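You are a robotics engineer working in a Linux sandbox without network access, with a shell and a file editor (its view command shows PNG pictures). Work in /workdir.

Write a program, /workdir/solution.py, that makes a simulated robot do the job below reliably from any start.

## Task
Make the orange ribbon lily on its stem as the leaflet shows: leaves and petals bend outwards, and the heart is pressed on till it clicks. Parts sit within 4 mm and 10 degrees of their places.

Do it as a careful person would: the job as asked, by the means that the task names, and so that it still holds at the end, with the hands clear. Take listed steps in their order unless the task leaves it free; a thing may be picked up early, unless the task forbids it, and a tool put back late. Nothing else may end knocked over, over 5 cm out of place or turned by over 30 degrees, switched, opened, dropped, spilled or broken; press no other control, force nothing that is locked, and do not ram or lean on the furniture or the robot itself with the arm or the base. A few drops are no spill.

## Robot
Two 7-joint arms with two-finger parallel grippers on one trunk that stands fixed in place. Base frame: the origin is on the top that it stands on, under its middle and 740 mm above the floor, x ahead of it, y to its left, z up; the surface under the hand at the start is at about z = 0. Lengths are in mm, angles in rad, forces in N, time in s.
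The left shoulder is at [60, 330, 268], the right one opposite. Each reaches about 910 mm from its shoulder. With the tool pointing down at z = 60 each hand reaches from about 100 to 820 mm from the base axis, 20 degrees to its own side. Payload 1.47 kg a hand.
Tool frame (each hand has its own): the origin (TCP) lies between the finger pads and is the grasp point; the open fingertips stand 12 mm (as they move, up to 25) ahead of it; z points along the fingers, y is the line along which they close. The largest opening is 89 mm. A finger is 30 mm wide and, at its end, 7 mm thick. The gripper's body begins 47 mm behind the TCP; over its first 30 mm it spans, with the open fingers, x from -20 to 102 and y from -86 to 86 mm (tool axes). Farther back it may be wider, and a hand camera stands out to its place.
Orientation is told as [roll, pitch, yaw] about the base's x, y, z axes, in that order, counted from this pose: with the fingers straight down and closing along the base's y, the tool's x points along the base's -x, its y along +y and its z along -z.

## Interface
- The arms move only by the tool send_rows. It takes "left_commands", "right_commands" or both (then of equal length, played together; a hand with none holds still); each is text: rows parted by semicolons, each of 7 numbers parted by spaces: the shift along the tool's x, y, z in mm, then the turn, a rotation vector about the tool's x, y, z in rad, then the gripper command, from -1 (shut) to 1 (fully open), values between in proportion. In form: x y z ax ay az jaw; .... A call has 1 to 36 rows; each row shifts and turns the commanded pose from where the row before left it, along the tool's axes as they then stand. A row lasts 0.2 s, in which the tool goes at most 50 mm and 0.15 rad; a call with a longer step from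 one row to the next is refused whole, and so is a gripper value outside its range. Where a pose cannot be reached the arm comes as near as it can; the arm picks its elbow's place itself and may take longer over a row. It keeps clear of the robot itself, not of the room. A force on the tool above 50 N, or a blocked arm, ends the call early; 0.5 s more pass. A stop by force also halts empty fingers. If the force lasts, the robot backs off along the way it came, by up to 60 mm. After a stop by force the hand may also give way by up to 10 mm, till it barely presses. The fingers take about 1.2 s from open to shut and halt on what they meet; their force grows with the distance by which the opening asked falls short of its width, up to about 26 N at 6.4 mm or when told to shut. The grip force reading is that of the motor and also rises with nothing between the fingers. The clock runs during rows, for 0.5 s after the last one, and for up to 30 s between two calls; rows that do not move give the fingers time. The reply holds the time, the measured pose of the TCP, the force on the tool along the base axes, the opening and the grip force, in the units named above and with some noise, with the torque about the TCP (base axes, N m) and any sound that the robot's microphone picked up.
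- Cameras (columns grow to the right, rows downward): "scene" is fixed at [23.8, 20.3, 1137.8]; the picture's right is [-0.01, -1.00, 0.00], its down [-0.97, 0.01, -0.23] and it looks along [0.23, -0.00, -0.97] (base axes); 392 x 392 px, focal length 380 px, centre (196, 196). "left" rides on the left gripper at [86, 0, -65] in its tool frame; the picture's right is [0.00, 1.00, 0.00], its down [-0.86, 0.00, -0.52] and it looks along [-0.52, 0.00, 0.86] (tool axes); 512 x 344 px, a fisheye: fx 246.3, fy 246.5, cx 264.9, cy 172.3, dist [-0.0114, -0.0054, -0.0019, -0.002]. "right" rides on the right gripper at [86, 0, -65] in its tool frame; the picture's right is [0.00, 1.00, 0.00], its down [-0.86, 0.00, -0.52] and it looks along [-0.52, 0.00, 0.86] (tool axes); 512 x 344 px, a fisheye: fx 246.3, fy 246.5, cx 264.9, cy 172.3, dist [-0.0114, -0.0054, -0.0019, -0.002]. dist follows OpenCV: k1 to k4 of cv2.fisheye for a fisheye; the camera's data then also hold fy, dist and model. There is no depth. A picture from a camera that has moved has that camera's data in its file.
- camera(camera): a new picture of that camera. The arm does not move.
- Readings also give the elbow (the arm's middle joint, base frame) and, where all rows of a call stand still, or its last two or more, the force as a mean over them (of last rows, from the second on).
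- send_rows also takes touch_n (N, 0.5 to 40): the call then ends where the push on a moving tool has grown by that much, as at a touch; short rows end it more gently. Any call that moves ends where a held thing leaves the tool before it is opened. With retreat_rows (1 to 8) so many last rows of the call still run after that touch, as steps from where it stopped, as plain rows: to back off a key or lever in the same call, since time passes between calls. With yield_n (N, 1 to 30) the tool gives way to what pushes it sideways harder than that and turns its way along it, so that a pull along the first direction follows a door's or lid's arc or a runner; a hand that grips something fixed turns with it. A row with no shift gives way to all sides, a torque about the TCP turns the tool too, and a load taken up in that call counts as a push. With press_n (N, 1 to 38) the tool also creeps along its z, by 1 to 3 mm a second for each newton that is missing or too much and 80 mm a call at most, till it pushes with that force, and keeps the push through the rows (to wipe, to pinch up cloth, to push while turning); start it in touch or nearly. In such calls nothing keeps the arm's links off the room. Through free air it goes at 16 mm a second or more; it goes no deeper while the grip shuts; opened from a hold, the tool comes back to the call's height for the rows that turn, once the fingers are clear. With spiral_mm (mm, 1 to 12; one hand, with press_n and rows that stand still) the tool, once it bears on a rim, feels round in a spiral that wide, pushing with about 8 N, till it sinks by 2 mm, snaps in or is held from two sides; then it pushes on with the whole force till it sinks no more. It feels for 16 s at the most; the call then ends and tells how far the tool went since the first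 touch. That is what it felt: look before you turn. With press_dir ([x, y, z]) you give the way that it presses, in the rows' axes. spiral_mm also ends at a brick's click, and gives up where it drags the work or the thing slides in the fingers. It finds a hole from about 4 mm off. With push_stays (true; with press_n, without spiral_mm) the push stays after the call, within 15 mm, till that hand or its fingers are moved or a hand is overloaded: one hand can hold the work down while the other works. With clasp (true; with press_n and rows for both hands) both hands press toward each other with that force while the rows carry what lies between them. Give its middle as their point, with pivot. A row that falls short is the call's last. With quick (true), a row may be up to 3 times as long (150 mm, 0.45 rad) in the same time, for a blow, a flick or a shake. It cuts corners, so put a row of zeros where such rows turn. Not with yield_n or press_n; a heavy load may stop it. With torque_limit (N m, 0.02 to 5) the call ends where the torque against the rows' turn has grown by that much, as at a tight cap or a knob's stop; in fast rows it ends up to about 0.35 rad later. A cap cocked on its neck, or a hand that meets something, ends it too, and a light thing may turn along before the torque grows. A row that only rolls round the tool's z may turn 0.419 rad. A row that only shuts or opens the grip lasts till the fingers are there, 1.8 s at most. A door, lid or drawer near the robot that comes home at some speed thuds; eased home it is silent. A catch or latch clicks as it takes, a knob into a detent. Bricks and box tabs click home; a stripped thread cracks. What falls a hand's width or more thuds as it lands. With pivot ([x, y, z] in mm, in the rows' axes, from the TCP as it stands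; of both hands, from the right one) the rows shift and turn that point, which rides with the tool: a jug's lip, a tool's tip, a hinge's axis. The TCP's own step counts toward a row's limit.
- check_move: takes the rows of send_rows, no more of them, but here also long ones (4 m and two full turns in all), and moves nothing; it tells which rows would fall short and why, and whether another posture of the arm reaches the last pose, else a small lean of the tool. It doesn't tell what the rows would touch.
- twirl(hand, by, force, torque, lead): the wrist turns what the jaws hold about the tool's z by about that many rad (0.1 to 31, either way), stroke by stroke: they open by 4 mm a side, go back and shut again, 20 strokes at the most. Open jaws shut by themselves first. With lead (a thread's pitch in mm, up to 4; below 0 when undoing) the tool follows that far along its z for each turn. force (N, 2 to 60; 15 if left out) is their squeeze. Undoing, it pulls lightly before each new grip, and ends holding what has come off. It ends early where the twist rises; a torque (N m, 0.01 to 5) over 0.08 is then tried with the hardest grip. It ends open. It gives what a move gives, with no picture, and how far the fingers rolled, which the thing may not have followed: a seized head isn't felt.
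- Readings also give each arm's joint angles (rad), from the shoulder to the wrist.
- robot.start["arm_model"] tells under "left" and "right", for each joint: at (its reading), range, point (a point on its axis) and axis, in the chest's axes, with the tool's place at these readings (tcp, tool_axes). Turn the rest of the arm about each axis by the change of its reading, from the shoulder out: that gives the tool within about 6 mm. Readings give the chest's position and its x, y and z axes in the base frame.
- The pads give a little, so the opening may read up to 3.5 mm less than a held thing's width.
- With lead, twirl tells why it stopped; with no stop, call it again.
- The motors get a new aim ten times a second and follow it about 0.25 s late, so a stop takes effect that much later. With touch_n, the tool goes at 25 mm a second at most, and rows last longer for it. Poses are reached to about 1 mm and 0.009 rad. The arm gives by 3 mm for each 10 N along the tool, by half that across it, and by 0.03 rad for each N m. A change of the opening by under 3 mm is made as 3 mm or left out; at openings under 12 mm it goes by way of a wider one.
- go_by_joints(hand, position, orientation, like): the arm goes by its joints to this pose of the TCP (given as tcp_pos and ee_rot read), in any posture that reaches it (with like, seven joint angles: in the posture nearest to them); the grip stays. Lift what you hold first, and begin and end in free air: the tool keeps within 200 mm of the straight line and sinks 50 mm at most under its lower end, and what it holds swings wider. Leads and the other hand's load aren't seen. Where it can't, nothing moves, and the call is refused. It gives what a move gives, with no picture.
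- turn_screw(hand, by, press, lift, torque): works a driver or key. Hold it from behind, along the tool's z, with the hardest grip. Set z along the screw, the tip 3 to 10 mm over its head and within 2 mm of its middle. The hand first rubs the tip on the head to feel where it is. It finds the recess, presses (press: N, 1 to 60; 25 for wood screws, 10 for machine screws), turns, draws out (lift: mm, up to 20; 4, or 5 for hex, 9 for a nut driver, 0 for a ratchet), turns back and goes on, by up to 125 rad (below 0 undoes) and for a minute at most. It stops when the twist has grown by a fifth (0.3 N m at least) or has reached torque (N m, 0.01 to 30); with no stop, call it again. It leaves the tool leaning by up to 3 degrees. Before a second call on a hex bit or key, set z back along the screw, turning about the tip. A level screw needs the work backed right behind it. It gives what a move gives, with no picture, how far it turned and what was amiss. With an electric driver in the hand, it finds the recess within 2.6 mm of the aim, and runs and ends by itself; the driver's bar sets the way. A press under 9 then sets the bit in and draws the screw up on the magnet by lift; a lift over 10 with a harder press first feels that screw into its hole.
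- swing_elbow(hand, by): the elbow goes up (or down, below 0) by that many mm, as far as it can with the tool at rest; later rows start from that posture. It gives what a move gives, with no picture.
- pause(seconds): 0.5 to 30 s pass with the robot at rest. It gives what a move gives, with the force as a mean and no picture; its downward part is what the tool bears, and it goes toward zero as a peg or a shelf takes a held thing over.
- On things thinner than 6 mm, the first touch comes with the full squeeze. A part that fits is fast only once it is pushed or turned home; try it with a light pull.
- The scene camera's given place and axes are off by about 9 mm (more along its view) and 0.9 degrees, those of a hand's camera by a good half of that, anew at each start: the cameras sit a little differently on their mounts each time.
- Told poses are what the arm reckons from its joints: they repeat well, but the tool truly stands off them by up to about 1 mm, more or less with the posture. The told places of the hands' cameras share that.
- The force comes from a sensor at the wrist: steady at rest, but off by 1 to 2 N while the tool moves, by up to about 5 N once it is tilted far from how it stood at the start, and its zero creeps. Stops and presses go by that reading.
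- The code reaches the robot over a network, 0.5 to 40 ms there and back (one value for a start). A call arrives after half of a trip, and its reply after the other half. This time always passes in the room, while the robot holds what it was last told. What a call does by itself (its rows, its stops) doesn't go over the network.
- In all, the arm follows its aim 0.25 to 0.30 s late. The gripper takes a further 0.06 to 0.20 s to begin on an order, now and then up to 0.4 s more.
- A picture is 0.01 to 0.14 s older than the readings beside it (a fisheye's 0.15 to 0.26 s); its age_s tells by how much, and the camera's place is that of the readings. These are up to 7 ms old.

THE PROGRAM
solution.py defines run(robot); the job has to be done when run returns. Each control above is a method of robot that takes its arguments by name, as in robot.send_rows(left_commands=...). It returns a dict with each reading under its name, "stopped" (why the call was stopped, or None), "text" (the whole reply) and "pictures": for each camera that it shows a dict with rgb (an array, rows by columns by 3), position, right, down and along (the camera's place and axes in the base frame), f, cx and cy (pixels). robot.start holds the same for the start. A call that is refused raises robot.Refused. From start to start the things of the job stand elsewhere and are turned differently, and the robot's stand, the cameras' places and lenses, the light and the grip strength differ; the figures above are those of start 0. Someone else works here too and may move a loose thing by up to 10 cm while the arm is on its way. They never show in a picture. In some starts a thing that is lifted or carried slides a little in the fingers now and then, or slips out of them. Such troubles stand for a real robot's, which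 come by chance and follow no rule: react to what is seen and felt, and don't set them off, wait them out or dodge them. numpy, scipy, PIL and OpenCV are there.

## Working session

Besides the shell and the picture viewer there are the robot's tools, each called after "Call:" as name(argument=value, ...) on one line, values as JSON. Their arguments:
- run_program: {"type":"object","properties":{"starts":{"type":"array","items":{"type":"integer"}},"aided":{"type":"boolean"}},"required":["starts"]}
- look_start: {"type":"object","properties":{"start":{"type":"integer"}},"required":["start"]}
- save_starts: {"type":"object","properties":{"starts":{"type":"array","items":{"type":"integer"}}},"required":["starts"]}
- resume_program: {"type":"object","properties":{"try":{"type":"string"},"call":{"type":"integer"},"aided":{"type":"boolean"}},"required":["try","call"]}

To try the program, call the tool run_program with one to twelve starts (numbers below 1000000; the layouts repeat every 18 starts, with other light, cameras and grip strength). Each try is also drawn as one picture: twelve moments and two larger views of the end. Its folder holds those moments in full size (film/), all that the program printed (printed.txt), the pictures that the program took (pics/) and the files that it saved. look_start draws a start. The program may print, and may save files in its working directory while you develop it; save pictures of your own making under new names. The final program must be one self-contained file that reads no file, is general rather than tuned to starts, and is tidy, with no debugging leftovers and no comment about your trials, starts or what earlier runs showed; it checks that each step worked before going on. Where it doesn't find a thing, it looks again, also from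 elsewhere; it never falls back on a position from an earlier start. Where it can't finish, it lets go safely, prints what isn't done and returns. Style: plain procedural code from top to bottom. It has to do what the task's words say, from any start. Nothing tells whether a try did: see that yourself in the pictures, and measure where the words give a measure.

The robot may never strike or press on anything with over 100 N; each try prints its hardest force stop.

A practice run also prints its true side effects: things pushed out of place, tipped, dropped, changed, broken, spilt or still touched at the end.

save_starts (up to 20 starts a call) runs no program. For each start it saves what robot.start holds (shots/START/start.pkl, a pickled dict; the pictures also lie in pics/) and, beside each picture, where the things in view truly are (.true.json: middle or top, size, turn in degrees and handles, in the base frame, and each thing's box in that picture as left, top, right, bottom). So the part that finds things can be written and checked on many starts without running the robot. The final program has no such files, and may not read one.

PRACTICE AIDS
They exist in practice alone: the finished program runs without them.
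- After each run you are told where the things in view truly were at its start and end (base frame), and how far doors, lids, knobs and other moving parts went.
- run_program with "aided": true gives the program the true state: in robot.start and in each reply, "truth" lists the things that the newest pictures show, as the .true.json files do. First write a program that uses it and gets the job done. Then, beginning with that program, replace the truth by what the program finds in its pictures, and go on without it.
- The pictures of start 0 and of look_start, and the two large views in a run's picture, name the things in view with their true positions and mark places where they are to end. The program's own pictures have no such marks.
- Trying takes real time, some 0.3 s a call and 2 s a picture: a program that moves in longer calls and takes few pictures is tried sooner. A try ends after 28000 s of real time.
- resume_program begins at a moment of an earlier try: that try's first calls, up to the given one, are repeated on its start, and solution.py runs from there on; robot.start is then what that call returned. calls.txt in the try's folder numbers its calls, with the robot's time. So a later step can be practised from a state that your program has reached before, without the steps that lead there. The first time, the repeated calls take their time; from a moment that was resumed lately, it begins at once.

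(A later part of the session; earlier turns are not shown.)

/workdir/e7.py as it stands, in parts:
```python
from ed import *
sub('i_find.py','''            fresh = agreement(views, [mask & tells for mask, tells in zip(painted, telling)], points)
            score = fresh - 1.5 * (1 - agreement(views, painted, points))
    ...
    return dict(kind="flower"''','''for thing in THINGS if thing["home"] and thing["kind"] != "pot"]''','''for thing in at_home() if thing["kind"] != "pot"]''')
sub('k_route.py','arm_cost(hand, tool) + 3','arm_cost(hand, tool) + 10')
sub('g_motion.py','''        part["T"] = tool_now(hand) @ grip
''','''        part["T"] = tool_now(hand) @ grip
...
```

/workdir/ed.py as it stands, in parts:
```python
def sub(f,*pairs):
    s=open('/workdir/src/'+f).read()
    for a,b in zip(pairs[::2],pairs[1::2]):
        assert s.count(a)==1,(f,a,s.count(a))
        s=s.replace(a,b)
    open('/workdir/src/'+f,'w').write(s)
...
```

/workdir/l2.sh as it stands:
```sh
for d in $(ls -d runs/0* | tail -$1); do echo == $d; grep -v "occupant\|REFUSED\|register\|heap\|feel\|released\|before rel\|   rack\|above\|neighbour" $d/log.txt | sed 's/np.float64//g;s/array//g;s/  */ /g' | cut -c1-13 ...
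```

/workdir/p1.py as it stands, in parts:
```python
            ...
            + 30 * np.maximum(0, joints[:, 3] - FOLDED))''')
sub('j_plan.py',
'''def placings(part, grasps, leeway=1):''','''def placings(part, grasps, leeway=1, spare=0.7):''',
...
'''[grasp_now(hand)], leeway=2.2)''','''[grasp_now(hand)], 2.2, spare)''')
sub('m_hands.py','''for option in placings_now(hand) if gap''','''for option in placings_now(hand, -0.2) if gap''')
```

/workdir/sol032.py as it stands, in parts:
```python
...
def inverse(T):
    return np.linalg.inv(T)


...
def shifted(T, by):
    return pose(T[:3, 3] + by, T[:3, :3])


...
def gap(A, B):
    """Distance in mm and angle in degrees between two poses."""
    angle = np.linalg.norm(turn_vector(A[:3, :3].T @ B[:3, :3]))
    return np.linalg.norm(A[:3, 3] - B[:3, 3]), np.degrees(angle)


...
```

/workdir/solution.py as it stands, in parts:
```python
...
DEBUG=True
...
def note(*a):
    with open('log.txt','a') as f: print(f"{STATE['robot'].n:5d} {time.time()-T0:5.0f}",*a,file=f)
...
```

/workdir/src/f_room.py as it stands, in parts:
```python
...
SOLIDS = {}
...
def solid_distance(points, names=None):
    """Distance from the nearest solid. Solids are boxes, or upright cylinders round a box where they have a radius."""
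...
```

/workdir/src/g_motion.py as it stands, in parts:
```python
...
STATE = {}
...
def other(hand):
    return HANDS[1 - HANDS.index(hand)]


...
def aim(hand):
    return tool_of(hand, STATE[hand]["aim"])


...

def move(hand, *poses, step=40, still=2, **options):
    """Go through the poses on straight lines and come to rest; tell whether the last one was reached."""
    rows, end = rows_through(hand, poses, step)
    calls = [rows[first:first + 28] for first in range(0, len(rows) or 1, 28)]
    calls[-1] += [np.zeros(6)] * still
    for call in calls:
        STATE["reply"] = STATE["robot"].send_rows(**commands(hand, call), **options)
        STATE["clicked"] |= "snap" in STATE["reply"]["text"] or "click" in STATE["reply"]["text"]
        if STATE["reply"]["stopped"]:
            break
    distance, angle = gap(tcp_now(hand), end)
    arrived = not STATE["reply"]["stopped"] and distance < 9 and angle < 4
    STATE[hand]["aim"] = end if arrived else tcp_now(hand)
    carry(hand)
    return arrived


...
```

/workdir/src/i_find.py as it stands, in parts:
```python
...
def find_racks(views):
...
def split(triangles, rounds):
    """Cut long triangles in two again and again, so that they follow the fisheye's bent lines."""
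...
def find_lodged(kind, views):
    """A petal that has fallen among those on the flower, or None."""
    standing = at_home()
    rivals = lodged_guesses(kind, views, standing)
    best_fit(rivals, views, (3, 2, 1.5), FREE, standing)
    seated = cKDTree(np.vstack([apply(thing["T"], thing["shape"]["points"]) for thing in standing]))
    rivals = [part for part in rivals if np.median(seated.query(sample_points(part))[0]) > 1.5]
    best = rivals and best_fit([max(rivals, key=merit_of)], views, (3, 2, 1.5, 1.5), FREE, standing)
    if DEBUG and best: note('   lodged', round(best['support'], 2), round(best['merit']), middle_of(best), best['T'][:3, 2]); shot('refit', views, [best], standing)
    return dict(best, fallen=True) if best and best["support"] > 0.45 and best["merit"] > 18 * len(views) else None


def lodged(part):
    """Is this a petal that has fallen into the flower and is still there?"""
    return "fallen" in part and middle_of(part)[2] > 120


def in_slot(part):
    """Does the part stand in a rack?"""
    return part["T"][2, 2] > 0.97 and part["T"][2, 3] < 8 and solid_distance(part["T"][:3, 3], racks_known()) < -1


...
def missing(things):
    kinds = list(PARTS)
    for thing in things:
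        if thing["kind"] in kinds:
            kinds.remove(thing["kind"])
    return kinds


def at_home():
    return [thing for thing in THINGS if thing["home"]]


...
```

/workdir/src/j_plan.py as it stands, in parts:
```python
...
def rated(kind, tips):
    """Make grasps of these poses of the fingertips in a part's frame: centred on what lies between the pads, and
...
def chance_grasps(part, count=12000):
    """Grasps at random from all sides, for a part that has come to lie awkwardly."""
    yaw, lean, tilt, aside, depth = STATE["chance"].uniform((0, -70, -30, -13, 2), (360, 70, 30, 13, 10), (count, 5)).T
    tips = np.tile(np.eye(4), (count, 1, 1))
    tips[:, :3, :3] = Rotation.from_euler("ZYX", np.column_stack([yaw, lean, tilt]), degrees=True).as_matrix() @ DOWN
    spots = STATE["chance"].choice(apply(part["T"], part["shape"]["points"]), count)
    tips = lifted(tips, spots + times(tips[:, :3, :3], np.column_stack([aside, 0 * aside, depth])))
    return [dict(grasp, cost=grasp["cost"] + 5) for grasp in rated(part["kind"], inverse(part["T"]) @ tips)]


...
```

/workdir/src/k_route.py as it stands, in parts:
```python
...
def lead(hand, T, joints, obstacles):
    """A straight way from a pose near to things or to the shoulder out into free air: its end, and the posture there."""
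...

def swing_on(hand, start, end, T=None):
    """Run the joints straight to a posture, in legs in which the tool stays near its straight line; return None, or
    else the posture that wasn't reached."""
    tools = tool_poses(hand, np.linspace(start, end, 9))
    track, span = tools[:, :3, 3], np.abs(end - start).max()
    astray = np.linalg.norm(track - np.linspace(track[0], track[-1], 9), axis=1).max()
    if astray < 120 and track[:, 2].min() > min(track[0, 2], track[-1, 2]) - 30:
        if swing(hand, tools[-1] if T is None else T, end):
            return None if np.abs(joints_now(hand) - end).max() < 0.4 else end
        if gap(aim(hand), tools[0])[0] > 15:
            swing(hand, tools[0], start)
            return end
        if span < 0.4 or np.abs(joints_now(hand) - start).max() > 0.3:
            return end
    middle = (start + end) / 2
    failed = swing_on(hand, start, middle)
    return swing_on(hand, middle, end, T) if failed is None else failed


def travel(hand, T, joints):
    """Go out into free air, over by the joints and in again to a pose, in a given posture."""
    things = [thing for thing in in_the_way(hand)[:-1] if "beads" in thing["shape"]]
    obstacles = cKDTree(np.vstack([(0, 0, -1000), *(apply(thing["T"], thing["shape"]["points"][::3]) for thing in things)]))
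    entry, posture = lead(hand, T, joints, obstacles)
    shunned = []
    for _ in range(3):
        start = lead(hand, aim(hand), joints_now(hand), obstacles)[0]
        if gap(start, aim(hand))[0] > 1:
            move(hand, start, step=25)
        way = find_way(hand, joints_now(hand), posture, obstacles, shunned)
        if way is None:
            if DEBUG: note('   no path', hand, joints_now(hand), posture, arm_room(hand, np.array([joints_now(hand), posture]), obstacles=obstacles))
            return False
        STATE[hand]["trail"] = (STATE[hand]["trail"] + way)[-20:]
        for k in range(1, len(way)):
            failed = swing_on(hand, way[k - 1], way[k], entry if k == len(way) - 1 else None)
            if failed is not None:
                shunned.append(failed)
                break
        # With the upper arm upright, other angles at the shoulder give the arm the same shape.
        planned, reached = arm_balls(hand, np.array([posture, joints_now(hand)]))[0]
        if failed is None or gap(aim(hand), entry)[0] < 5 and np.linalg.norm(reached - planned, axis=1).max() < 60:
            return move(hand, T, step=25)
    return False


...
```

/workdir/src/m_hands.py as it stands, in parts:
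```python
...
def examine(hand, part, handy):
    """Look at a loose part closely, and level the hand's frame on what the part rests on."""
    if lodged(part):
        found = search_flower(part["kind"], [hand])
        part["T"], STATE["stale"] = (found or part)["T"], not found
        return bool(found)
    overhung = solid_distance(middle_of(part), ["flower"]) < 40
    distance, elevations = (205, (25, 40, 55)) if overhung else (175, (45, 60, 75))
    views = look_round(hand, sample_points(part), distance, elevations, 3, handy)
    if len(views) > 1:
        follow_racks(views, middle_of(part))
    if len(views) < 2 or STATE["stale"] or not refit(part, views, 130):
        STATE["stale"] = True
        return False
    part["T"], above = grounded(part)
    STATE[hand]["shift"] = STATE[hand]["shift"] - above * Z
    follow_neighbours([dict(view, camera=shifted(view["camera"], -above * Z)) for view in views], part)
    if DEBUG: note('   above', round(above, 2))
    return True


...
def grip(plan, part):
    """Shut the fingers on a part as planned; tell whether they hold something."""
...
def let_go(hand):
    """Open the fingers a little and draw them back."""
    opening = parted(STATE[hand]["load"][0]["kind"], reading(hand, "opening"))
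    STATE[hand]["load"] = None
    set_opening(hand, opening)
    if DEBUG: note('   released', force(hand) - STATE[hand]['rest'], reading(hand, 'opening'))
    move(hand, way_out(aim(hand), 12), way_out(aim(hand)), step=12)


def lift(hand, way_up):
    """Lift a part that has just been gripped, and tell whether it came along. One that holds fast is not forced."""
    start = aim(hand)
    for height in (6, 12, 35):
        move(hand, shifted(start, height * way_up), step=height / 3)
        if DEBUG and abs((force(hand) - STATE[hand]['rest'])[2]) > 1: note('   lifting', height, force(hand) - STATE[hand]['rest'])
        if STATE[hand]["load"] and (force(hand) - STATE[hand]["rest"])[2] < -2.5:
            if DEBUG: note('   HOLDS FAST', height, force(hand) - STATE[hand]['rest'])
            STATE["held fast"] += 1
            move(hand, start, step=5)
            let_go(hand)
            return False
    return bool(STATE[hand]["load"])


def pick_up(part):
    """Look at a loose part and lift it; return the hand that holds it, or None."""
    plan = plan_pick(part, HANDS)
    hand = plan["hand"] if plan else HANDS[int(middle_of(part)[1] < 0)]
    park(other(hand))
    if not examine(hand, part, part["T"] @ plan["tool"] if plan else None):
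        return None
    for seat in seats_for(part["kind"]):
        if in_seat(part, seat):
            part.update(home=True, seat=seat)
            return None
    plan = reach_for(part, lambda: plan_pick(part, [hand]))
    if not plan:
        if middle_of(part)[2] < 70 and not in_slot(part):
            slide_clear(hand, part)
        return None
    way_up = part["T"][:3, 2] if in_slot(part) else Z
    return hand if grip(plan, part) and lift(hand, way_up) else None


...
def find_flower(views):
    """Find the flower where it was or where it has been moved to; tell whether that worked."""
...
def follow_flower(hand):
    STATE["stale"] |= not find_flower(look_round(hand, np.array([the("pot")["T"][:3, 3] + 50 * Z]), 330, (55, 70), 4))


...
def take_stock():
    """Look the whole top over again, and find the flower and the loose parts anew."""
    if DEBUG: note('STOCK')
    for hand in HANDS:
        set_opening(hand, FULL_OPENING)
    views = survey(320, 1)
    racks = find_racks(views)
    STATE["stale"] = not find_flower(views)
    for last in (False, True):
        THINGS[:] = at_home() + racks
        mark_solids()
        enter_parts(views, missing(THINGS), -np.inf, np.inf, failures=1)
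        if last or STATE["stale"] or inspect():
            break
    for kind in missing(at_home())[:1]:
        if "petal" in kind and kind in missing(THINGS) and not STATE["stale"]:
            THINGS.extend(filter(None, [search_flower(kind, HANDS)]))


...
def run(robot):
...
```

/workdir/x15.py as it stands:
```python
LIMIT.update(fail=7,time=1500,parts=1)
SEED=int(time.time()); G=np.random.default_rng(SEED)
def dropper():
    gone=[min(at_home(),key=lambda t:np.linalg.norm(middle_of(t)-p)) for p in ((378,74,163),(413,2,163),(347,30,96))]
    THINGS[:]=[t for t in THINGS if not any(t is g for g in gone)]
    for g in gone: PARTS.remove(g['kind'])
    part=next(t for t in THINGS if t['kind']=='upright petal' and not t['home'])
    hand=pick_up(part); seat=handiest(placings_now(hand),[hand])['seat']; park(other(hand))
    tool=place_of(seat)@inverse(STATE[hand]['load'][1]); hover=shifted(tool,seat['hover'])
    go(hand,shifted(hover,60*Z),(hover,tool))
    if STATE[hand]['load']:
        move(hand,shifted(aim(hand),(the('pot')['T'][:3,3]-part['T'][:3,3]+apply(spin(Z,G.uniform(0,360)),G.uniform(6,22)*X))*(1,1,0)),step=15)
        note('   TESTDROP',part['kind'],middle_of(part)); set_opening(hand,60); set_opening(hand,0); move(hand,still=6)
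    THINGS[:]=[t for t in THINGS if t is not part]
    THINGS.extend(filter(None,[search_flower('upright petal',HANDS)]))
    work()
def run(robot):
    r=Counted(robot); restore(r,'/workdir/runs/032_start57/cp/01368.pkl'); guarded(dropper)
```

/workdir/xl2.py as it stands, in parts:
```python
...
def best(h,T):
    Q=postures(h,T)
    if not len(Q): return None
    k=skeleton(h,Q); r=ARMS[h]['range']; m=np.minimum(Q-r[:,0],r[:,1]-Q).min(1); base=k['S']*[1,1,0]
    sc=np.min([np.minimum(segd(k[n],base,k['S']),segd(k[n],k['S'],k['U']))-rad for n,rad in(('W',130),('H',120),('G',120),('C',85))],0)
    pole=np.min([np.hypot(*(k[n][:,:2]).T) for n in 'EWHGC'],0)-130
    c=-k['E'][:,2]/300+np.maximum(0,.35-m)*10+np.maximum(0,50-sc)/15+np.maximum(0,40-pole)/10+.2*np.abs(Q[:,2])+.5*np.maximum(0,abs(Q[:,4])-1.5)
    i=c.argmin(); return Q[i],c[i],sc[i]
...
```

```bash
cd /workdir && cat > e8.py <<'E'
from ed import *
sub('g_motion.py',
'''def move(hand, *poses, step=40, still=2, **options):''',
'''def knocked():
    return any(word in (STATE["reply"]["stopped"] or "") for word in ("limit", "blocked"))


def move(hand, *poses, step=40, still=2, **options):''',
'''        if STATE["reply"]["stopped"]:
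            break
''','''        STATE["stale"] |= knocked()
        if STATE["reply"]["stopped"]:
            break
''')
sub('k_route.py',
'''def swing_on(hand, start, end, T=None):''',
'''def back_off(hand):
    """After a knock, raise the hand, and keep away from the flower till it has been found anew."""
    move(hand, shifted(aim(hand), max(320 - aim(hand)[2, 3], 30) * Z), step=15, touch_n=8)
    STATE["stale"] = True
    if "flower" in SOLIDS:
        SOLIDS["unknown"] = SOLIDS["flower"][0], (0, 0, 0), (0, 0, 220), 170


def swing_on(hand, start, end, T=None):''',
'''        if gap(aim(hand), tools[0])[0] > 15:
''','''        if knocked():
            back_off(hand)
            return end
        if gap(aim(hand), tools[0])[0] > 15:
''',
'''    for _ in range(3):
        start = lead(''','''    for _ in range(3):
        if "unknown" in SOLIDS and solid_distance(T[:3, 3], ["unknown"]) < 20:
            return False
        start = lead(''')
sub('m_hands.py',
'''        part["T"], STATE["stale"] = (found or part)["T"], not found
''','''        part["T"] = (found or part)["T"]
        STATE["stale"] |= not found
''',
'''    way_up = part["T"][:3, 2] if in_slot(part) else Z
    return hand if grip(plan, part) and lift(hand, way_up) else None
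''','''    way_up, tangled = part["T"][:3, 2] if in_slot(part) else Z, lodged(part)
    taken = grip(plan, part) and lift(hand, way_up)
    if tangled:
        # The petal may hang anyhow in the fingers, and may have dragged the flower along.
        move(hand, shifted(aim(hand), 70 * Z), step=15)
        follow_flower(other(hand))
    return hand if taken else None
''',
'''    racks = find_racks(views)
    STATE["stale"] = not find_flower(views)
''','''    racks = find_racks(views)
    STATE.update({"stale": not find_flower(views), "arm costs": {}})
    SOLIDS.pop("unknown", None)
''')
sub('j_plan.py',
'''    return [dict(grasp, cost=grasp["cost"] + 5) for grasp in rated(part["kind"], inverse(part["T"]) @ tips)]''',
'''    grasps = rated(part["kind"], inverse(part["T"]) @ tips)
    return [dict(grasp, cost=grasp["cost"] + max(5, grasp["width"] - 30)) for grasp in grasps]''')
E
python e8.py && sh mk.sh x15.py; grep -n "RINGS\b.*=" src/c_shapes.py; sed -n 1,30p src/c_shapes.py
```

```text
14:RINGS = {"large ring": (23.0, 6, 17.95, 5.4), "small ring": (14.5, 4, 10.15, 4.7)}


# ---------------------------------------------------------------- the shapes of the things

PARTS = (["long leaf"] * 2 + ["short leaf"] * 2 + ["large ring", "small ring"] + ["wide petal"] * 6
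         + ["upright petal"] * 4 + ["heart"])
# Length, bend at the root and at the tip in degrees, and half widths at the stations along the midrib.
STATIONS = (0, 0.1, 0.28, 0.5, 0.72, 0.9, 1)
BLADES = {"long leaf": (87.0, 23.9, 68.2, (4.0, 8.05, 12.13, 13.1, 9.8, 4.45, 0.45)),
          "short leaf": (50.6, 39.7, 77.9, (3.7, 6.8, 9.9, 10.6, 8.03, 3.8, 0.68)),
          "wide petal": (64.8, 38.7, 76.6, (3.8, 8.9, 13.85, 15.12, 11.4, 5.28, 0.6)),
          "upright petal": (54.9, 17.3, 31.8, (3.6, 7.65, 11.25, 12.1, 9.1, 4.25, 0.6))}
# Radius, number of slots, their distance from the axis, and the radius of the hole's corners.
RINGS = {"large ring": (23.0, 6, 17.95, 5.4), "small ring": (14.5, 4, 10.15, 4.7)}
BUD = ((5.6, 19.0), (9.1, 24.0), (11.3, 29.5), (12.3, 35.0), (11.4, 38.0), (9.3, 40.2))
# To the touch the heart's bud is a ball.
BALL_RADIUS, BALL_MIDDLE = 11.7, 33.5
RACK_SLOTS = {"wide rack": [(x, y) for x in (-35, 50) for y in (-75, 0, 75)],
              "mixed rack": [(x, y) for x in (-45, 40) for y in (-87, -29, 29, 87)]}
RACK_HALF, RACK_HOLE = (128.0, 115.0), (-102, 0)
TAB, SLOT_DEPTH, RING_HEIGHT, RACK_HEIGHT = 11.0, 10.0, 13.0, 14.0
# The leaves' sockets by their turns about the stem: distance from it, bottom and top.
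SOCKETS = {0: (20, 40.4, 53.4), 90: (7.1, 72.7, 85.5)}
SOIL, SHOULDER, PIN_FOOT, PIN_TOP = 40.4, 135.5, 160.6, 171.0
SHAPES = {}


def blade_point(kind, along, across):
    """Points of a blade (along: 0 to 1, across: -1 to 1); its tab stands on the origin and it bends towards x."""
    length, root, tip, widths = BLADES[kind]
```

Call:
resume_program(try="032_start57", call=1368)

```text
start 57: the program ran to its end; ended at 2681 s after 287 calls; force stops 0; side effects: none; picture: runs/040_start57/film.png
truly, at the start (base frame, mm): flower pot middle [376.0, 28.0, 86.0], turned -93.0 degrees; long satin leaf middle [280.0, -390.0, 2.0], turned 19.0 degrees; long satin leaf middle [427.0, -171.0, 41.0], turned 0.0 degrees; short satin leaf middle [417.0, -229.0, 25.0], turned 0.0 degrees; short satin leaf middle [487.0, -16.0, 3.0], turned 97.0 degrees; large petal ring middle [424.0, 488.0, 14.0], turned 133.0 degrees; wide satin petal middle [262.0, 464.0, 8.0], turned -88.0 degrees; wide satin petal middle [307.0, 367.0, 29.0], turned -8.0 degrees; wide satin petal middle [278.0, 175.0, 1.0], turned 8.0 degrees; wide satin petal middle [462.0, 380.0, 8.0], turned 162.0 degrees; wide satin petal middle [408.0, 266.0, 9.0], turned 170.0 degrees; wide satin petal middle [232.0, 5.0, 1.0], turned 152.0 degrees; small petal ring middle [285.0, 271.0, 21.0], turned 166.0 degrees; upright satin petal middle [191.0, -268.0, 8.0], turned -22.0 degrees; upright satin petal middle [323.0, -171.0, 38.0], turned 0.0 degrees; upright satin petal middle [323.0, -229.0, 38.0], turned 0.0 degrees
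truly, at the end (base frame, mm): flower pot middle [376.0, 28.0, 86.0], turned -93.0 degrees; long satin leaf middle [378.0, 80.0, 80.0], turned 87.0 degrees; long satin leaf middle [373.0, -24.0, 80.0], turned -93.0 degrees; short satin leaf middle [335.0, -5.0, 55.0], turned 178.0 degrees; large petal ring middle [376.0, 28.0, 142.0], turned 90.0 degrees; wide satin petal middle [336.0, 5.0, 163.0], turned -150.0 degrees; wide satin petal middle [415.0, 51.0, 163.0], turned 30.0 degrees; wide satin petal middle [442.0, 173.0, 3.0], turned -157.0 degrees; wide satin petal middle [336.0, 51.0, 163.0], turned 150.0 degrees; wide satin petal middle [375.0, -17.0, 163.0], turned -90.0 degrees; wide satin petal middle [489.0, -11.0, 17.0], turned 165.0 degrees; small petal ring middle [376.0, 28.0, 155.0], turned -93.0 degrees; upright satin petal middle [392.0, 44.0, 185.0], turned 42.0 degrees; upright satin petal middle [359.0, 13.0, 185.0], turned -138.0 degrees; upright satin petal middle [391.0, 11.0, 185.0], turned -48.0 degrees; upright satin petal middle [360.0, 45.0, 185.0], turned 132.0 degrees
enough
refused 1 of 94 home 13 rounds 2 calls 1654 real 363
```

```bash
cd /workdir && sh l2.sh 1 60
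```

```text
== runs/040_start57
 1396 34 SLIPPED OUT upright petal [ 328.51 -226.02 102.32]
 1436 87 lodged 0.61 96 [370.01 -11.67 165.53] [ 0.11 -0.55 0.83]
 1436 87 STOCK
 1546 208 PART upright petal [ 272.44 -189.36 21.89] 1
 1562 230 refit upright petal 0.96 [0.58 0.22] [ 272.95 -189.45 21.45]
 1562 233 plan ('right', False, (10.4), (6.0), ([-0., -0., -1.]))
 1569 241 still there upright petal 0.9 [190. 205.] [ 0.6 -0.12 0.3 ]
 1574 244 at grasp [ 0.59 -0.02 -0.55] [-0.03 0.02 0.12] 13.2 13.0
 1575 245 gripped [ 0.02 -0.07 0.37] 5.9 6.0 25.2
 1578 248 holding right 5.9 False False
 1597 283 refit upright petal 0.94 [1.92 5.46] [233.57 152.13 165.08]
 1597 284 plan ('left', True, (8.0), (21.2), ([-0.67, -0.7 , -0.23]))
 1600 287 take over 5.9 ((8.0), (21.2), ([-0.67, -0.7 , -0.23]))
 1602 289 still there upright petal 0.93 [153. 159.] [ 0.85 0.76 -0.86]
 1607 294 at grasp [ 0.47 0.46 -0.03] [ 0.13 0.13 -0.09] 28.9 29.0
 1608 295 gripped [ 0.03 0.05 -0.07] 21.3 21.2 26.4
 1610 297 holding left 21.3 True 4.9
 1619 307 still there flower 0.73 [ 786. 1070.] [ 0.68 -0.89 -0.18]
 1630 327 held 0.84 [ 2.42 -3.18 -1.98] 3.8
 1630 327 measure 3 0.85 0.55 part [ 0.02 -0.06 0. ] 0.2 seat [ 0.14 -0.12 -0.37] 0.8
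```

Call:
resume_program(try="032_start57", call=1368)

```text
start 57: the program ran to its end; ended at 3139 s after 543 calls; force stops 0; side effects: none; picture: runs/041_start57/film.png
truly, at the start (base frame, mm): flower pot middle [376.0, 28.0, 86.0], turned -93.0 degrees; long satin leaf middle [280.0, -390.0, 2.0], turned 19.0 degrees; long satin leaf middle [427.0, -171.0, 41.0], turned 0.0 degrees; short satin leaf middle [417.0, -229.0, 25.0], turned 0.0 degrees; short satin leaf middle [487.0, -16.0, 3.0], turned 97.0 degrees; large petal ring middle [424.0, 488.0, 14.0], turned 133.0 degrees; wide satin petal middle [262.0, 464.0, 8.0], turned -88.0 degrees; wide satin petal middle [307.0, 367.0, 29.0], turned -8.0 degrees; wide satin petal middle [278.0, 175.0, 1.0], turned 8.0 degrees; wide satin petal middle [462.0, 380.0, 8.0], turned 162.0 degrees; wide satin petal middle [408.0, 266.0, 9.0], turned 170.0 degrees; wide satin petal middle [232.0, 5.0, 1.0], turned 152.0 degrees; small petal ring middle [285.0, 271.0, 21.0], turned 166.0 degrees; upright satin petal middle [191.0, -268.0, 8.0], turned -22.0 degrees; upright satin petal middle [323.0, -171.0, 38.0], turned 0.0 degrees; upright satin petal middle [323.0, -229.0, 38.0], turned 0.0 degrees
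truly, at the end (base frame, mm): flower pot middle [376.0, 28.0, 86.0], turned -93.0 degrees; long satin leaf middle [378.0, 80.0, 80.0], turned 87.0 degrees; long satin leaf middle [373.0, -24.0, 80.0], turned -93.0 degrees; short satin leaf middle [335.0, -5.0, 55.0], turned 178.0 degrees; short satin leaf middle [405.0, 27.0, 96.0], turned -3.0 degrees; large petal ring middle [376.0, 28.0, 142.0], turned 91.0 degrees; wide satin petal middle [337.0, 5.0, 163.0], turned -149.0 degrees; wide satin petal middle [415.0, 51.0, 163.0], turned 31.0 degrees; wide satin petal middle [442.0, 173.0, 3.0], turned -157.0 degrees; wide satin petal middle [336.0, 51.0, 163.0], turned 151.0 degrees; wide satin petal middle [376.0, -17.0, 163.0], turned -89.0 degrees; wide satin petal middle [489.0, -11.0, 17.0], turned 165.0 degrees; small petal ring middle [376.0, 28.0, 155.0], turned -89.0 degrees; upright satin petal middle [392.0, 45.0, 185.0], turned 46.0 degrees; upright satin petal middle [360.0, 12.0, 185.0], turned -134.0 degrees; upright satin petal middle [377.0, 29.0, 185.0], turned -22.0 degrees
enough
refused 0 of 193 home 12 rounds 7 calls 1911 real 671
```

```bash
cd /workdir && sh l2.sh 1 60; grep -n "DEBUG" src/*.py | grep -v "^[^:]*:[0-9]*: *if DEBUG" ; cat src/a_math.py | head -30
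```

```text
== runs/041_start57
 1402 43 SLIPPED OUT upright petal [377.4 25.06 268.04]
 1440 98 lodged 0.45 117 [375.84 27.77 184.6 ] [-0.72 0.36 0.59]
 1440 98 STOCK
 1552 225 PART upright petal [495.45 -12.69 5.27] 1
 1561 247 refit upright petal 0.53 [ 3.57 13.28] [494.9 -14.09 8.15]
 1561 247 STOCK
 1671 376 PART upright petal [442.49 179.04 8.86] 1
 1684 405 refit upright petal 0.47 [11.4 10.53] [449.58 179.58 4.71]
 1684 405 STOCK
 1793 528 STOCK
 1902 648 PART upright petal [495.43 -11.92 4.8 ] 1
 1911 671 refit upright petal 0.56 [ 2.79 10.7 ] [494.46 -13.75 7.76]
import functools
import itertools

import cv2
import numpy as np
from scipy import ndimage
from scipy.interpolate import CubicSpline
from scipy.sparse.csgraph import connected_components
from scipy.spatial import cKDTree
from scipy.spatial.transform import Rotation

HANDS = ("left", "right")
X, Y, Z = np.eye(3)
DOWN = np.diag([-1.0, 1.0, -1.0])


# ---------------------------------------------------------------- poses (4 x 4 matrices, mm and rad)

def unit(v):
    return v / (np.linalg.norm(v, axis=-1, keepdims=True) + 1e-12)


def turn(vector):
    return Rotation.from_rotvec(vector).as_matrix()


def turn_vector(R):
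    return Rotation.from_matrix(R).as_rotvec()
```

```bash
cd /workdir && cat > e9.py <<'E'
from ed import *
sub('i_find.py','best["support"] > 0.45 and best["merit"] > 18 * len(views)','best["support"] > 0.42 and best["merit"] > 12 * len(views)')
sub('g_motion.py','''            STATE[hand]["load"] = None
            height = 50''','''            print(f"The {part['kind']} has slipped out of the fingers.")
            STATE[hand]["load"] = None
            height = 50''')
sub('k_route.py','''    move(hand, shifted(aim(hand), max(320''','''    print(f"The {hand} arm has run into something.")
    move(hand, shifted(aim(hand), max(320''')
sub('m_hands.py','''            STATE["held fast"] += 1
''','''            print(f"The {part['kind']} holds fast, and is left where it is.")
            STATE["held fast"] += 1
''','''    start = aim(hand)
    for height in (6, 12, 35):''','''    start, part = aim(hand), STATE[hand]["load"][0]
    for height in (6, 12, 35):''',
'''    if DEBUG: note('STOCK')
''','''    if DEBUG: note('STOCK')
    print(f"Looking everything over, with {len(missing(at_home()))} parts still to put on.")
''')
E
python e9.py
cat > final.py <<'E'
import glob,re,subprocess
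text=''.join(open(f).read() for f in sorted(glob.glob('src/*.py')))
text='\n'.join(l for l in text.split('\n') if not re.match(r'\s*if DEBUG\b',l))
assert 'DEBUG' not in text
open('solution.py','w').write(text)
print(subprocess.run('python und.py solution.py; python -m py_compile solution.py; python -m pyflakes solution.py; wc solution.py',shell=True,capture_output=True,text=True).stdout)
E
python final.py; cat und.py; cat src/a_math.py src/b_mesh.py | sed -n 30,140p
```

```text
  2637  16673 131085 solution.py

import ast,builtins,sys,symtable
src=open(sys.argv[1]).read(); top=symtable.symtable(src,'s','exec')
g={s.get_name() for s in top.get_symbols() if s.is_assigned() or s.is_imported() or s.is_namespace()}|set(dir(builtins)); used=set()
def walk(t):
    for s in t.get_symbols():
        if s.is_global() and s.is_referenced():
            used.add(s.get_name())
            if s.get_name() not in g: print('undefined',s.get_name(),t.get_name())
    for c in t.get_children(): walk(c)
walk(top)
if len(sys.argv)>2: print('unused globals',sorted(g-used-set(dir(builtins))-{s.get_name() for s in top.get_symbols() if s.is_referenced()}))

def pose(p=(0, 0, 0), R=np.eye(3)):
    T = np.eye(4)
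    T[:3, :3], T[:3, 3] = R, p
    return T


def spin(axis, degrees):
    return pose(R=turn(axis * np.radians(degrees)))


def inverse(T):
    return np.linalg.inv(T)


def apply(T, points):
    return np.asarray(points) @ T[:3, :3].T + T[:3, 3]


def shifted(T, by):
    return pose(T[:3, 3] + by, T[:3, :3])


def frame(p, z, x):
    """The pose at p whose z axis is z and whose x axis lies as near to x as it can."""
    z = unit(np.asarray(z, float))
    y = unit(np.cross(z, x))
    return pose(p, np.column_stack([np.cross(y, z), y, z]))


def gap(A, B):
    """Distance in mm and angle in degrees between two poses."""
    angle = np.linalg.norm(turn_vector(A[:3, :3].T @ B[:3, :3]))
    return np.linalg.norm(A[:3, 3] - B[:3, 3]), np.degrees(angle)


def angle_about(axis, a, b):
    """The turn about the axis that takes the direction a to the direction b."""
    flat = np.sum(a * b, -1) - np.sum(a * axis, -1) * np.sum(b * axis, -1)
    return np.arctan2(np.sum(np.cross(a, b) * axis, -1), flat)


def times(R, v):
    return (R @ v[..., None])[..., 0]


# ---------------------------------------------------------------- meshes

PLAIN, RED, GREEN, BLACK, CLAY = range(5)


def loft(loops, paint, closed=True):
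    """The skin over a row of loops of points; closed ones run counter-clockwise and are capped."""
    loops = np.array(loops, float)
    n, m = loops.shape[:2]
    index = np.arange(n * m).reshape(n, m)
    if closed:
        index = np.column_stack([index, index[:, 0]])
    a, b, c, d = (k.ravel() for k in (index[:-1, :-1], index[:-1, 1:], index[1:, 1:], index[1:, :-1]))
    faces = [np.column_stack([a, b, c]), np.column_stack([a, c, d])]
    if closed:
        fan = np.column_stack([np.zeros(m - 2, int), np.arange(1, m - 1), np.arange(2, m)])
        faces += [fan[:, ::-1], fan + (n - 1) * m]
    faces = np.vstack(faces)
    return loops.reshape(-1, 3), faces, np.full(len(faces), paint)


def oblong(x, y, half_x, half_y, z):
    return [[x + i * half_x, y + j * half_y, z] for i, j in ((1, -1), (1, 1), (-1, 1), (-1, -1))]


def box(low, high, paint=PLAIN):
    (x, y, _), (half_x, half_y, _) = np.add(low, high) / 2, np.subtract(high, low) / 2
    return loft([oblong(x, y, half_x, half_y, z) for z in (low[2], high[2])], paint)


def polygon(radius, z, corners, phase=0.0):
    angle = 2 * np.pi * (np.arange(corners) + phase) / corners
    return np.column_stack([radius * np.cos(angle), radius * np.sin(angle), np.full(corners, z)])


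def lathe(profile, paint, corners=24, phase=0.0):
    return loft([polygon(radius, z, corners, phase) for radius, z in profile], paint)


def mark(loop, paint=PLAIN):
    """A flat patch, such as the mouth of a hole."""
    m = len(loop)
    faces = np.column_stack([np.zeros(m - 2, int), np.arange(1, m - 1), np.arange(2, m)])
    return np.array(loop, float), faces, np.full(m - 2, paint)


def placed(T, piece):
    return apply(T, piece[0]), piece[1], piece[2]


def mesh(pieces):
    """Join pieces, and list each edge with the faces on its two sides."""
    first = np.cumsum([0] + [len(piece[0]) for piece in pieces])
    V = np.vstack([piece[0] for piece in pieces])
    F = np.vstack([piece[1] + k for piece, k in zip(pieces, first)])
    paint = np.concatenate([piece[2] for piece in pieces])
    normal = unit(np.cross(V[F[:, 1]] - V[F[:, 0]], V[F[:, 2]] - V[F[:, 0]]))
    pairs = np.sort(F[:, [0, 1, 1, 2, 2, 0]].reshape(-1, 2), 1)
    key = pairs[:, 0] * len(V) + pairs[:, 1]
    one = np.unique(key, return_index=True)[1]
    other = len(key) - 1 - np.unique(key[::-1], return_index=True)[1]
    sides = np.column_stack([one, other]) // 3
    crease = np.sum(normal[sides[:, 0]] * normal[sides[:, 1]], 1) < 0.62
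    return dict(V=V, F=F, paint=paint, normal=normal, centroid=V[F].mean(1), edges=pairs[one], sides=sides,
                rim=one == other, crease=crease, middle=(V.min(0) + V.max(0)) / 2)
```

```bash
cd /workdir && grep -v "if DEBUG" src/d_vision.py src/h_sight.py -h
```

```text
# ---------------------------------------------------------------- pictures, and fitting meshes to their edges

# In pixels: how far outside a painted edge it seems to lie, and how far the fringes of the heart stray from its mesh.
EDGE_BIAS, FRINGES = 0.2, 1.4


def project(view, points):
    """Pixels of points of the base frame in a fisheye picture."""
    P = (points - view["camera"][:3, 3]) @ view["camera"][:3, :3]
    r = np.hypot(P[..., 0], P[..., 1]) + 1e-9
    angle = np.arctan2(r, P[..., 2])
    scale = angle * np.polyval(view["lens"], np.minimum(angle, 1.4) ** 2) / r
    return P[..., :2] * scale[..., None] * view["focal"] + view["centre"]


def rays(view, pixels):
    """Directions in the base frame along which these pixels look."""
    xy = (np.asarray(pixels, float) - view["centre"]) / view["focal"]
    r = np.linalg.norm(xy, axis=-1) + 1e-9
    angle = r
    for _ in range(5):
        angle = r / np.polyval(view["lens"], np.minimum(angle, 1.4) ** 2)
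    P = np.concatenate([xy * (np.sin(angle) / r)[..., None], np.cos(angle)[..., None]], -1)
    return P @ view["camera"][:3, :3].T


def sample(image, pixels):
    pixels = pixels.astype(np.float32)
    return cv2.remap(image, pixels[..., 0], pixels[..., 1], cv2.INTER_LINEAR, borderMode=cv2.BORDER_REPLICATE)


def pixel_index(view, points):
    """Row and column of the pixels that show these points; points out of the picture land on its border."""
    height, width = view["rgb"].shape[:2]
    pixels = np.clip(project(view, points) + 0.5, 0, (width - 1, height - 1)).astype(int)
    return pixels[..., 1], pixels[..., 0]


def ramp(value, low, high):
    return np.clip((value - low) / (high - low), 0, 1)


def paints(rgb):
    """For each paint, how much every pixel looks like it."""
    r, g, b = cv2.GaussianBlur(rgb, (0, 0), 0.6).transpose(2, 0, 1)
    red = ramp((r - 2 * g + b) / (r + g + 12), 0.07, 0.2) * ramp(r - g, 10, 22)
    light = np.maximum(r, g)
    ground = cv2.GaussianBlur(cv2.morphologyEx(light, cv2.MORPH_CLOSE, np.ones((15, 15))), (0, 0), 2)
    dark = ramp(light / (ground + 1), 0.72, 0.5) * (1 - red)
    black = np.maximum(ramp(light, 80, 50) * (1 - red), dark)
    green = np.maximum(ramp((g - np.maximum(r, b)) / (g + 12), 0.06, 0.2), 0.85 * dark)
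    return np.dstack([0 * r, red, green, black, ramp((r - g) / (r + g + 12), 0.1, 0.2)]).astype(np.float32)


def inside_picture(view, pixels):
    height, width = view["rgb"].shape[:2]
    return (np.all((pixels > 3) & (pixels < (width - 4, height - 4)), -1)
            & (np.linalg.norm(pixels - view["centre"], axis=-1) < 248))


def crossings(eye, points, triangles):
    """For each line of sight through a point: does it cross a triangle at all, and does it before the point?"""
    result = np.zeros((2, len(points)), bool)
    if not len(triangles) or not len(points):
        return result
    sights, corners = unit(points - eye), triangles - eye
    middles = unit(unit(corners).sum(1))
    spans = np.arccos(np.clip(times(unit(corners), middles).min(1), -1, 1))
    planes = np.cross(corners, np.roll(corners, -1, 1))
    planes /= np.sum(planes[:, 0] * corners[:, 2], 1)[:, None, None] + 1e-9
    for rows in np.array_split(cKDTree(sights).indices, len(points) // 100 + 1):
        P, axis = points[rows] - eye, unit(sights[rows].mean(0))
        cone = np.arccos(np.clip((sights[rows] @ axis).min(), -1, 1))
        near = planes[np.arccos(np.clip(middles @ axis, -1, 1)) < cone + spans + 1e-3]
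        u, v, w = (P @ near[:, k].T for k in range(3))
        crossed = (u > 0) & (v > 0) & (w > 0)
        before = u + v + w > 1 + 0.8 / np.linalg.norm(P, axis=1)[:, None]
        result[:, rows] = crossed.any(1), (crossed & before).any(1)
    return result


def triangles_of(things):
    return np.concatenate([np.zeros((0, 3, 3))] + [apply(T, shape["V"])[shape["F"]] for shape, T in things])


def outline(shape, T, view, cover, alike, spacing):
    """Visible points on the edges of a mesh: in its frame, with their outward directions in the picture, their paints,
    and their worth, which is less in front of triangles of a like colour."""
    eye = view["camera"][:3, 3]
    facing = np.sum(shape["normal"] * (apply(inverse(T), eye) - shape["centroid"]), 1) > 0
    a, b = facing[shape["sides"]].T
    chosen = shape["rim"] | (a != b) | (shape["crease"] & a & b)
    ends = shape["V"][shape["edges"][chosen]]
    face = np.where(a, *shape["sides"].T)[chosen]
    pixels = project(view, apply(T, ends))
    length = np.linalg.norm(pixels[:, 1] - pixels[:, 0], axis=1) + 1e-6
    total = np.cumsum(length)
    along = np.arange(spacing / 2, total[-1], spacing)
    k = np.searchsorted(total, along)
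    way = ends[k, 1] - ends[k, 0]
    points = ends[k, 1] - way * ((total[k] - along) / length[k])[:, None]
    world = apply(T, points)
    out = unit(np.cross(way @ T[:3, :3].T, world - eye))
    out *= np.sign(np.sum(out * (world - apply(T, shape["centroid"][face[k]])), 1))[:, None]
    pixels = project(view, world)
    keep = inside_picture(view, pixels)
    backed, hidden = crossings(eye, world + 0.15 * out, triangles_of([(shape, T)]))
    keep &= ~hidden
    keep[keep] = ~crossings(eye, (world + 0.4 * out)[keep], cover)[1]
    tangent = unit(project(view, apply(T, points + 0.05 * unit(way))) - pixels)
    normal = tangent[:, ::-1] * (1, -1)
    normal *= np.sign(np.sum(normal * (project(view, world + 0.1 * out) - pixels), 1))[:, None]
    faint = crossings(eye, (world + 0.4 * out)[keep], alike)[0]
    paint = np.where(backed[keep] | faint, PLAIN, shape["paint"][face[k[keep]]])
    return points[keep], normal[keep], paint, np.where(faint, 0.3, 1)


def find_edges(view, pixels, normal, paint, reach):
    """Along each normal the likeliest edge within reach: its offset in pixels, and how much to trust it."""
    steps = np.arange(-reach - 2, reach + 2.1, 0.5)
    line = pixels[:, None] + steps[:, None] * normal[:, None]
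    side = normal[:, None, ::-1] * (0.7, -0.7)
    colour = (sample(view["rgb"], line + side) + sample(view["rgb"], line - side)) / 2
    slope = np.linalg.norm(colour[:, 4:] - colour[:, :-4] + colour[:, 3:-1] - colour[:, 1:-3], axis=2)
    rows = np.arange(len(pixels))
    painted = np.dstack([sample(view["paint"][..., :4], line), sample(view["paint"][..., 4], line)])[rows, :, paint]
    leaves = np.clip(painted[:, :-8] - painted[:, 8:], 0, 1)
    before, middle, after = slope[:, 1:-3], slope[:, 2:-2], slope[:, 3:-1]
    trust = np.where(paint[:, None] == PLAIN, 0.5, 0.15 + 0.85 * leaves) * middle / (middle + 40)
    trust *= (middle >= before) & (middle > after) & (middle > 12)
    k = np.argmax(trust * np.exp(-0.5 * (steps[4:-4] / (0.7 * reach)) ** 2), 1)
    before, middle, after = before[rows, k], middle[rows, k], after[rows, k]
    fraction = np.clip(0.5 * (before - after) / (before - 2 * middle + after - 1e-6), -0.5, 0.5)
    return steps[4:-4][k] + 0.5 * fraction, trust[rows, k]


def fit(things, views, reaches, gives, standing=()):
    """Move the things till their edges lie on those in the pictures.

    Each give tells how far a thing may turn about and shift along the base axes (degrees, mm). Every camera may be off
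    by its view's slack, and is moved too. Returns for each thing and view the number of edge points that were found and looked for."""
    count = 6 * len(things)
    stiffness = 1 / np.concatenate([*(np.r_[np.radians(give[:3]), give[3:]] for give in gives),
                                    np.repeat([view["slack"] for view in views], 3)]) ** 2
    total = np.zeros(len(stiffness))
    fixed = triangles_of([(thing["shape"], thing["T"]) for thing in standing])
    seen = np.zeros((len(things), len(views), 2))
    for reach in reaches:
        H, slope = np.diag(stiffness), -stiffness * total
        for i, thing in enumerate(things):
            rest = triangles_of([(rest["shape"], rest["T"]) for rest in things if rest is not thing])
            alike = triangles_of([(near["shape"], near["T"]) for near in standing
                                  if near["shape"].get("colour") == thing["shape"].get("colour") == RED])
            for j, view in enumerate(views):
                cover = np.concatenate([fixed, rest, view["cover"]])
                points, normal, paint, worth = outline(thing["shape"], thing["T"], view, cover, alike, max(1.5, reach / 1.5))
                if not len(points):
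                    seen[i, j] = 0
                    continue
                world = apply(thing["T"], points)
                pixels = project(view, world)
                gradient = np.sum((project(view, world + 0.01 * np.eye(3)[:, None]) - pixels) * normal, 2).T / 0.01
                offset, trust = find_edges(view, pixels - EDGE_BIAS * normal * (paint > 0)[:, None], normal, paint, reach)
                spread = max(0.4, reach / 3)
                weight = trust / (1 + (offset / spread) ** 2) ** 2 / spread ** 2
                if "focus" in thing:
                    weight /= 1 + (np.linalg.norm(points - thing["focus"], axis=1) / 30) ** 4
                J = np.hstack([np.cross(world - middle_of(thing), gradient), gradient, -gradient])
                rows = np.r_[6 * i:6 * i + 6, count + 3 * j:count + 3 * j + 3]
                H[np.ix_(rows, rows)] += J.T @ (J * weight[:, None])
                slope[rows] += J.T @ (weight * offset)
                seen[i, j] = worth @ ((np.abs(offset) < (FRINGES if thing["kind"] == "heart" else 0.8)) & (trust > 0.1)), worth.sum()
        step = np.linalg.solve(H, slope)
        total += step
        for thing, change in zip(things, step[:count].reshape(-1, 6)):
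            middle = middle_of(thing)
            thing["T"] = pose(middle + change[3:], turn(change[:3])) @ pose(-middle) @ thing["T"]
        for view, change in zip(views, step[count:].reshape(-1, 3)):
            view["camera"] = shifted(view["camera"], change)
    return seen


def support(seen):
    """The share of a thing's edge points that were found in the pictures."""
    found, sought = seen.reshape(-1, 2).sum(0)
    return found / (sought + 5)


def silhouette(view, triangles, grow=0):
    """The pixels that these triangles cover."""
    image = np.zeros(view["rgb"].shape[:2], np.uint8)
    ahead = unit(triangles - view["camera"][:3, 3]) @ view["camera"][:3, 2] > 0.15
    for corners in np.round(8 * project(view, triangles[ahead.all(1)])).astype(np.int32):
        cv2.fillConvexPoly(image, corners, 1, shift=3)
    return cv2.dilate(image, cv2.getStructuringElement(cv2.MORPH_ELLIPSE, (2 * grow + 1,) * 2)) > 0


# ---------------------------------------------------------------- taking pictures, and calibrating the cameras

def told_camera(picture):
    return frame(picture["position"], picture["along"], picture["right"])


def gripper_triangles(tool, opening, grow=0.5):
    pieces = [box(low - grow, high + grow) for low, high in gripper_boxes(opening)]
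    return np.concatenate([apply(tool, V)[F] for V, F, _ in pieces])


def settle(view):
    """Work out where the camera and its gripper were, by the calibration as it stands."""
    state = STATE[view["hand"]]
    view["camera"] = shifted(view["told"] @ state["error"], state["shift"])
    view["tool"] = view["camera"] @ inverse(mount(view["hand"]))
    view["cover"] = np.concatenate([gripper_triangles(view["tool"], view["opening"])[:12 * 9], view["other gripper"]])
    rows, columns = np.indices(view["rgb"].shape[:2])
    coloured = (view["paint"][..., RED] > 0.5) | (view["paint"][..., GREEN] > 0.9)
    view["open"] = inside_picture(view, np.dstack([columns, rows])) & (coloured | ~silhouette(view, view["cover"], 2))


def look(hand):
    picture = STATE["robot"].camera(camera=hand)["pictures"][hand]
    rgb = picture["rgb"].astype(np.float32)
    view = dict(hand=hand, rgb=rgb, paint=paints(rgb), told=told_camera(picture), slack=0.25,
                opening=reading(hand, "opening"), lens=np.r_[picture["dist"][::-1], 1],
                focal=np.array([picture["f"], picture["fy"]]), centre=np.array([picture["cx"], picture["cy"]]))
    view["other gripper"] = gripper_triangles(tool_now(other(hand)), reading(other(hand), "opening"), 1.0)
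    settle(view)
    return view


def features(view):
    bright = (cv2.GaussianBlur(view["rgb"].max(2), (0, 0), 1.5) > 62).astype(np.uint8)
    square = np.ones((13, 13), np.uint8)
    mask = cv2.erode(cv2.morphologyEx(bright, cv2.MORPH_CLOSE, square), square)
    sift = cv2.SIFT_create(contrastThreshold=0.01, enable_precise_upscale=True)
    spots, codes = sift.detectAndCompute(cv2.cvtColor(view["rgb"].astype(np.uint8), cv2.COLOR_RGB2GRAY), mask)
    keep = [k for k, spot in enumerate(spots) if spot.size < 7]
    ways = rays(view, [spots[k].pt for k in keep])
    return ways, np.sqrt(codes[keep] / codes[keep].sum(1, keepdims=True))


def matched_rays(views):
    """Pairs of views, and pairs of rays of theirs that look at the same spot."""
    found = [features(view) for view in views]
    pairs, ways = [], []
    for i, (a, codes_a) in enumerate(found):
        for j, (b, codes_b) in enumerate(found[:i]):
            alike = codes_a @ codes_b.T
            alike[np.abs(unit(np.cross(views[j]["camera"][:3, 3] - views[i]["camera"][:3, 3], a)) @ b.T) > 0.07] = 0
            second, best = np.sqrt(2 - 2 * np.clip(np.sort(alike, 1)[:, -2:].T, 0, 1))
            partner = alike.argmax(1)
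            good = (best < 0.62 * second) & (best < 0.33) & (alike.argmax(0)[partner] == np.arange(len(a)))
            pairs += [(i, j)] * good.sum()
            ways.append(np.stack([a[good], b[partner[good]]], 1))
    return np.array(pairs), np.concatenate(ways)


def ray_misses(eyes, ways):
    """By how many pixels each pair of rays misses each other."""
    planes = np.cross((eyes[:, 1] - eyes[:, 0])[:, None], ways)
    return 246 * np.sum(planes[:, 0] * ways[:, 1], 1) / np.linalg.norm(planes, axis=(1, 2))


def meeting_points(eyes, ways):
    """Where pairs of rays meet; those that cross too flatly are left out."""
    base, normal = eyes[:, 1] - eyes[:, 0], np.cross(ways[:, 0], ways[:, 1])
    sine = np.sum(normal ** 2, 1)
    along = np.sum(np.cross(base, ways[:, 1]) * normal, 1) / (sine + 1e-9)
    return (eyes[:, 0] + along[:, None] * ways[:, 0])[(sine > 0.04) & (along > 60) & (along < 900)]


def calibrate(views):
    """Find how each camera sits on its hand and how each arm stands to the other; return the spots seen in the room."""
    pairs, ways = matched_rays(views)
    cameras = np.array([view["camera"] for view in views])
    gives = np.r_[np.tile([0.03] * 3 + [15] * 3 + [2] * 3, 2), np.tile([0.001] * 3 + [0.5] * 3, len(views))]
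    effect = np.zeros((len(views), 6, len(gives)))
    for k, view in enumerate(views):
        first = 9 * HANDS.index(view["hand"])
        effect[k, :, first:first + 6] = np.kron(np.eye(2), cameras[k, :3, :3])
        effect[k, 3:, first + 6:first + 9] = np.eye(3)
        effect[k, :, 18 + 6 * k:24 + 6 * k] = np.eye(6)

    def moved(changes):
        turned = times(turn(changes[..., :3].reshape(-1, 3)), ways.reshape(-1, 3))
        return cameras[pairs, :3, 3] + changes[..., 3:], turned.reshape(ways.shape)

    values = np.zeros(len(gives))
    for spread in (5, 3, 2, 1, 0.5, 0.4, 0.3, 0.3):
        changes = (effect @ values)[pairs]
        miss = ray_misses(*moved(changes))
        slopes = np.array([ray_misses(*moved(changes + nudge)) - miss for nudge in 1e-5 * np.eye(12).reshape(12, 2, 6)])
        J = np.einsum("kn,nkp->np", slopes / 1e-5, effect[pairs].reshape(len(pairs), 12, -1))
        weight = 0.5 / (1 + (miss / spread) ** 2) ** 2 / spread ** 2
        values -= np.linalg.solve(J.T @ (J * weight[:, None]) + np.diag(gives ** -2.0),
                                  J.T @ (weight * miss) + values / gives ** 2)
    eyes, turned = moved((effect @ values)[pairs])
    good = np.abs(ray_misses(eyes, turned)) < 0.6
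    for hand, found in zip(HANDS, values[:18].reshape(2, 9)):
        STATE[hand]["error"] = STATE[hand]["error"] @ pose(found[3:6], turn(found[:3]))
        STATE[hand]["shift"] = STATE[hand]["shift"] + found[6:]
    for view, change in zip(views, values[18:].reshape(-1, 6)):
        view["told"] = pose(view["told"][:3, 3] + change[3:], turn(change[:3]) @ view["told"][:3, :3])
        settle(view)
    return meeting_points(eyes[good], turned[good])


def find_fingers(hand, views):
    """Measure where the fingers truly are on the hand; they look the same in all its pictures."""
    opening = views[0]["opening"]
    shape = mesh([box(np.maximum(low, (-15, -99, -99)), high, BLACK) for low, high in gripper_boxes(opening)[:4]])
    shape["crease"][:] = False
    knuckles = gripper_triangles(pose(), opening, 1.5)[12 * 4:12 * 9]
    fingers = dict(kind="fingers", shape=shape, T=pose())
    own = [dict(view, camera=mount(hand), cover=knuckles, slack=0.01) for view in views]
    fit([fingers], own, (8, 6, 6, 4, 4, 3, 2, 2), [(0.01, 0.01, 0.01, 3, 3, 3)])
    STATE[hand]["offset"] = STATE[hand]["offset"] + fingers["T"][:3, 3]
    for view in views:
        settle(view)
```

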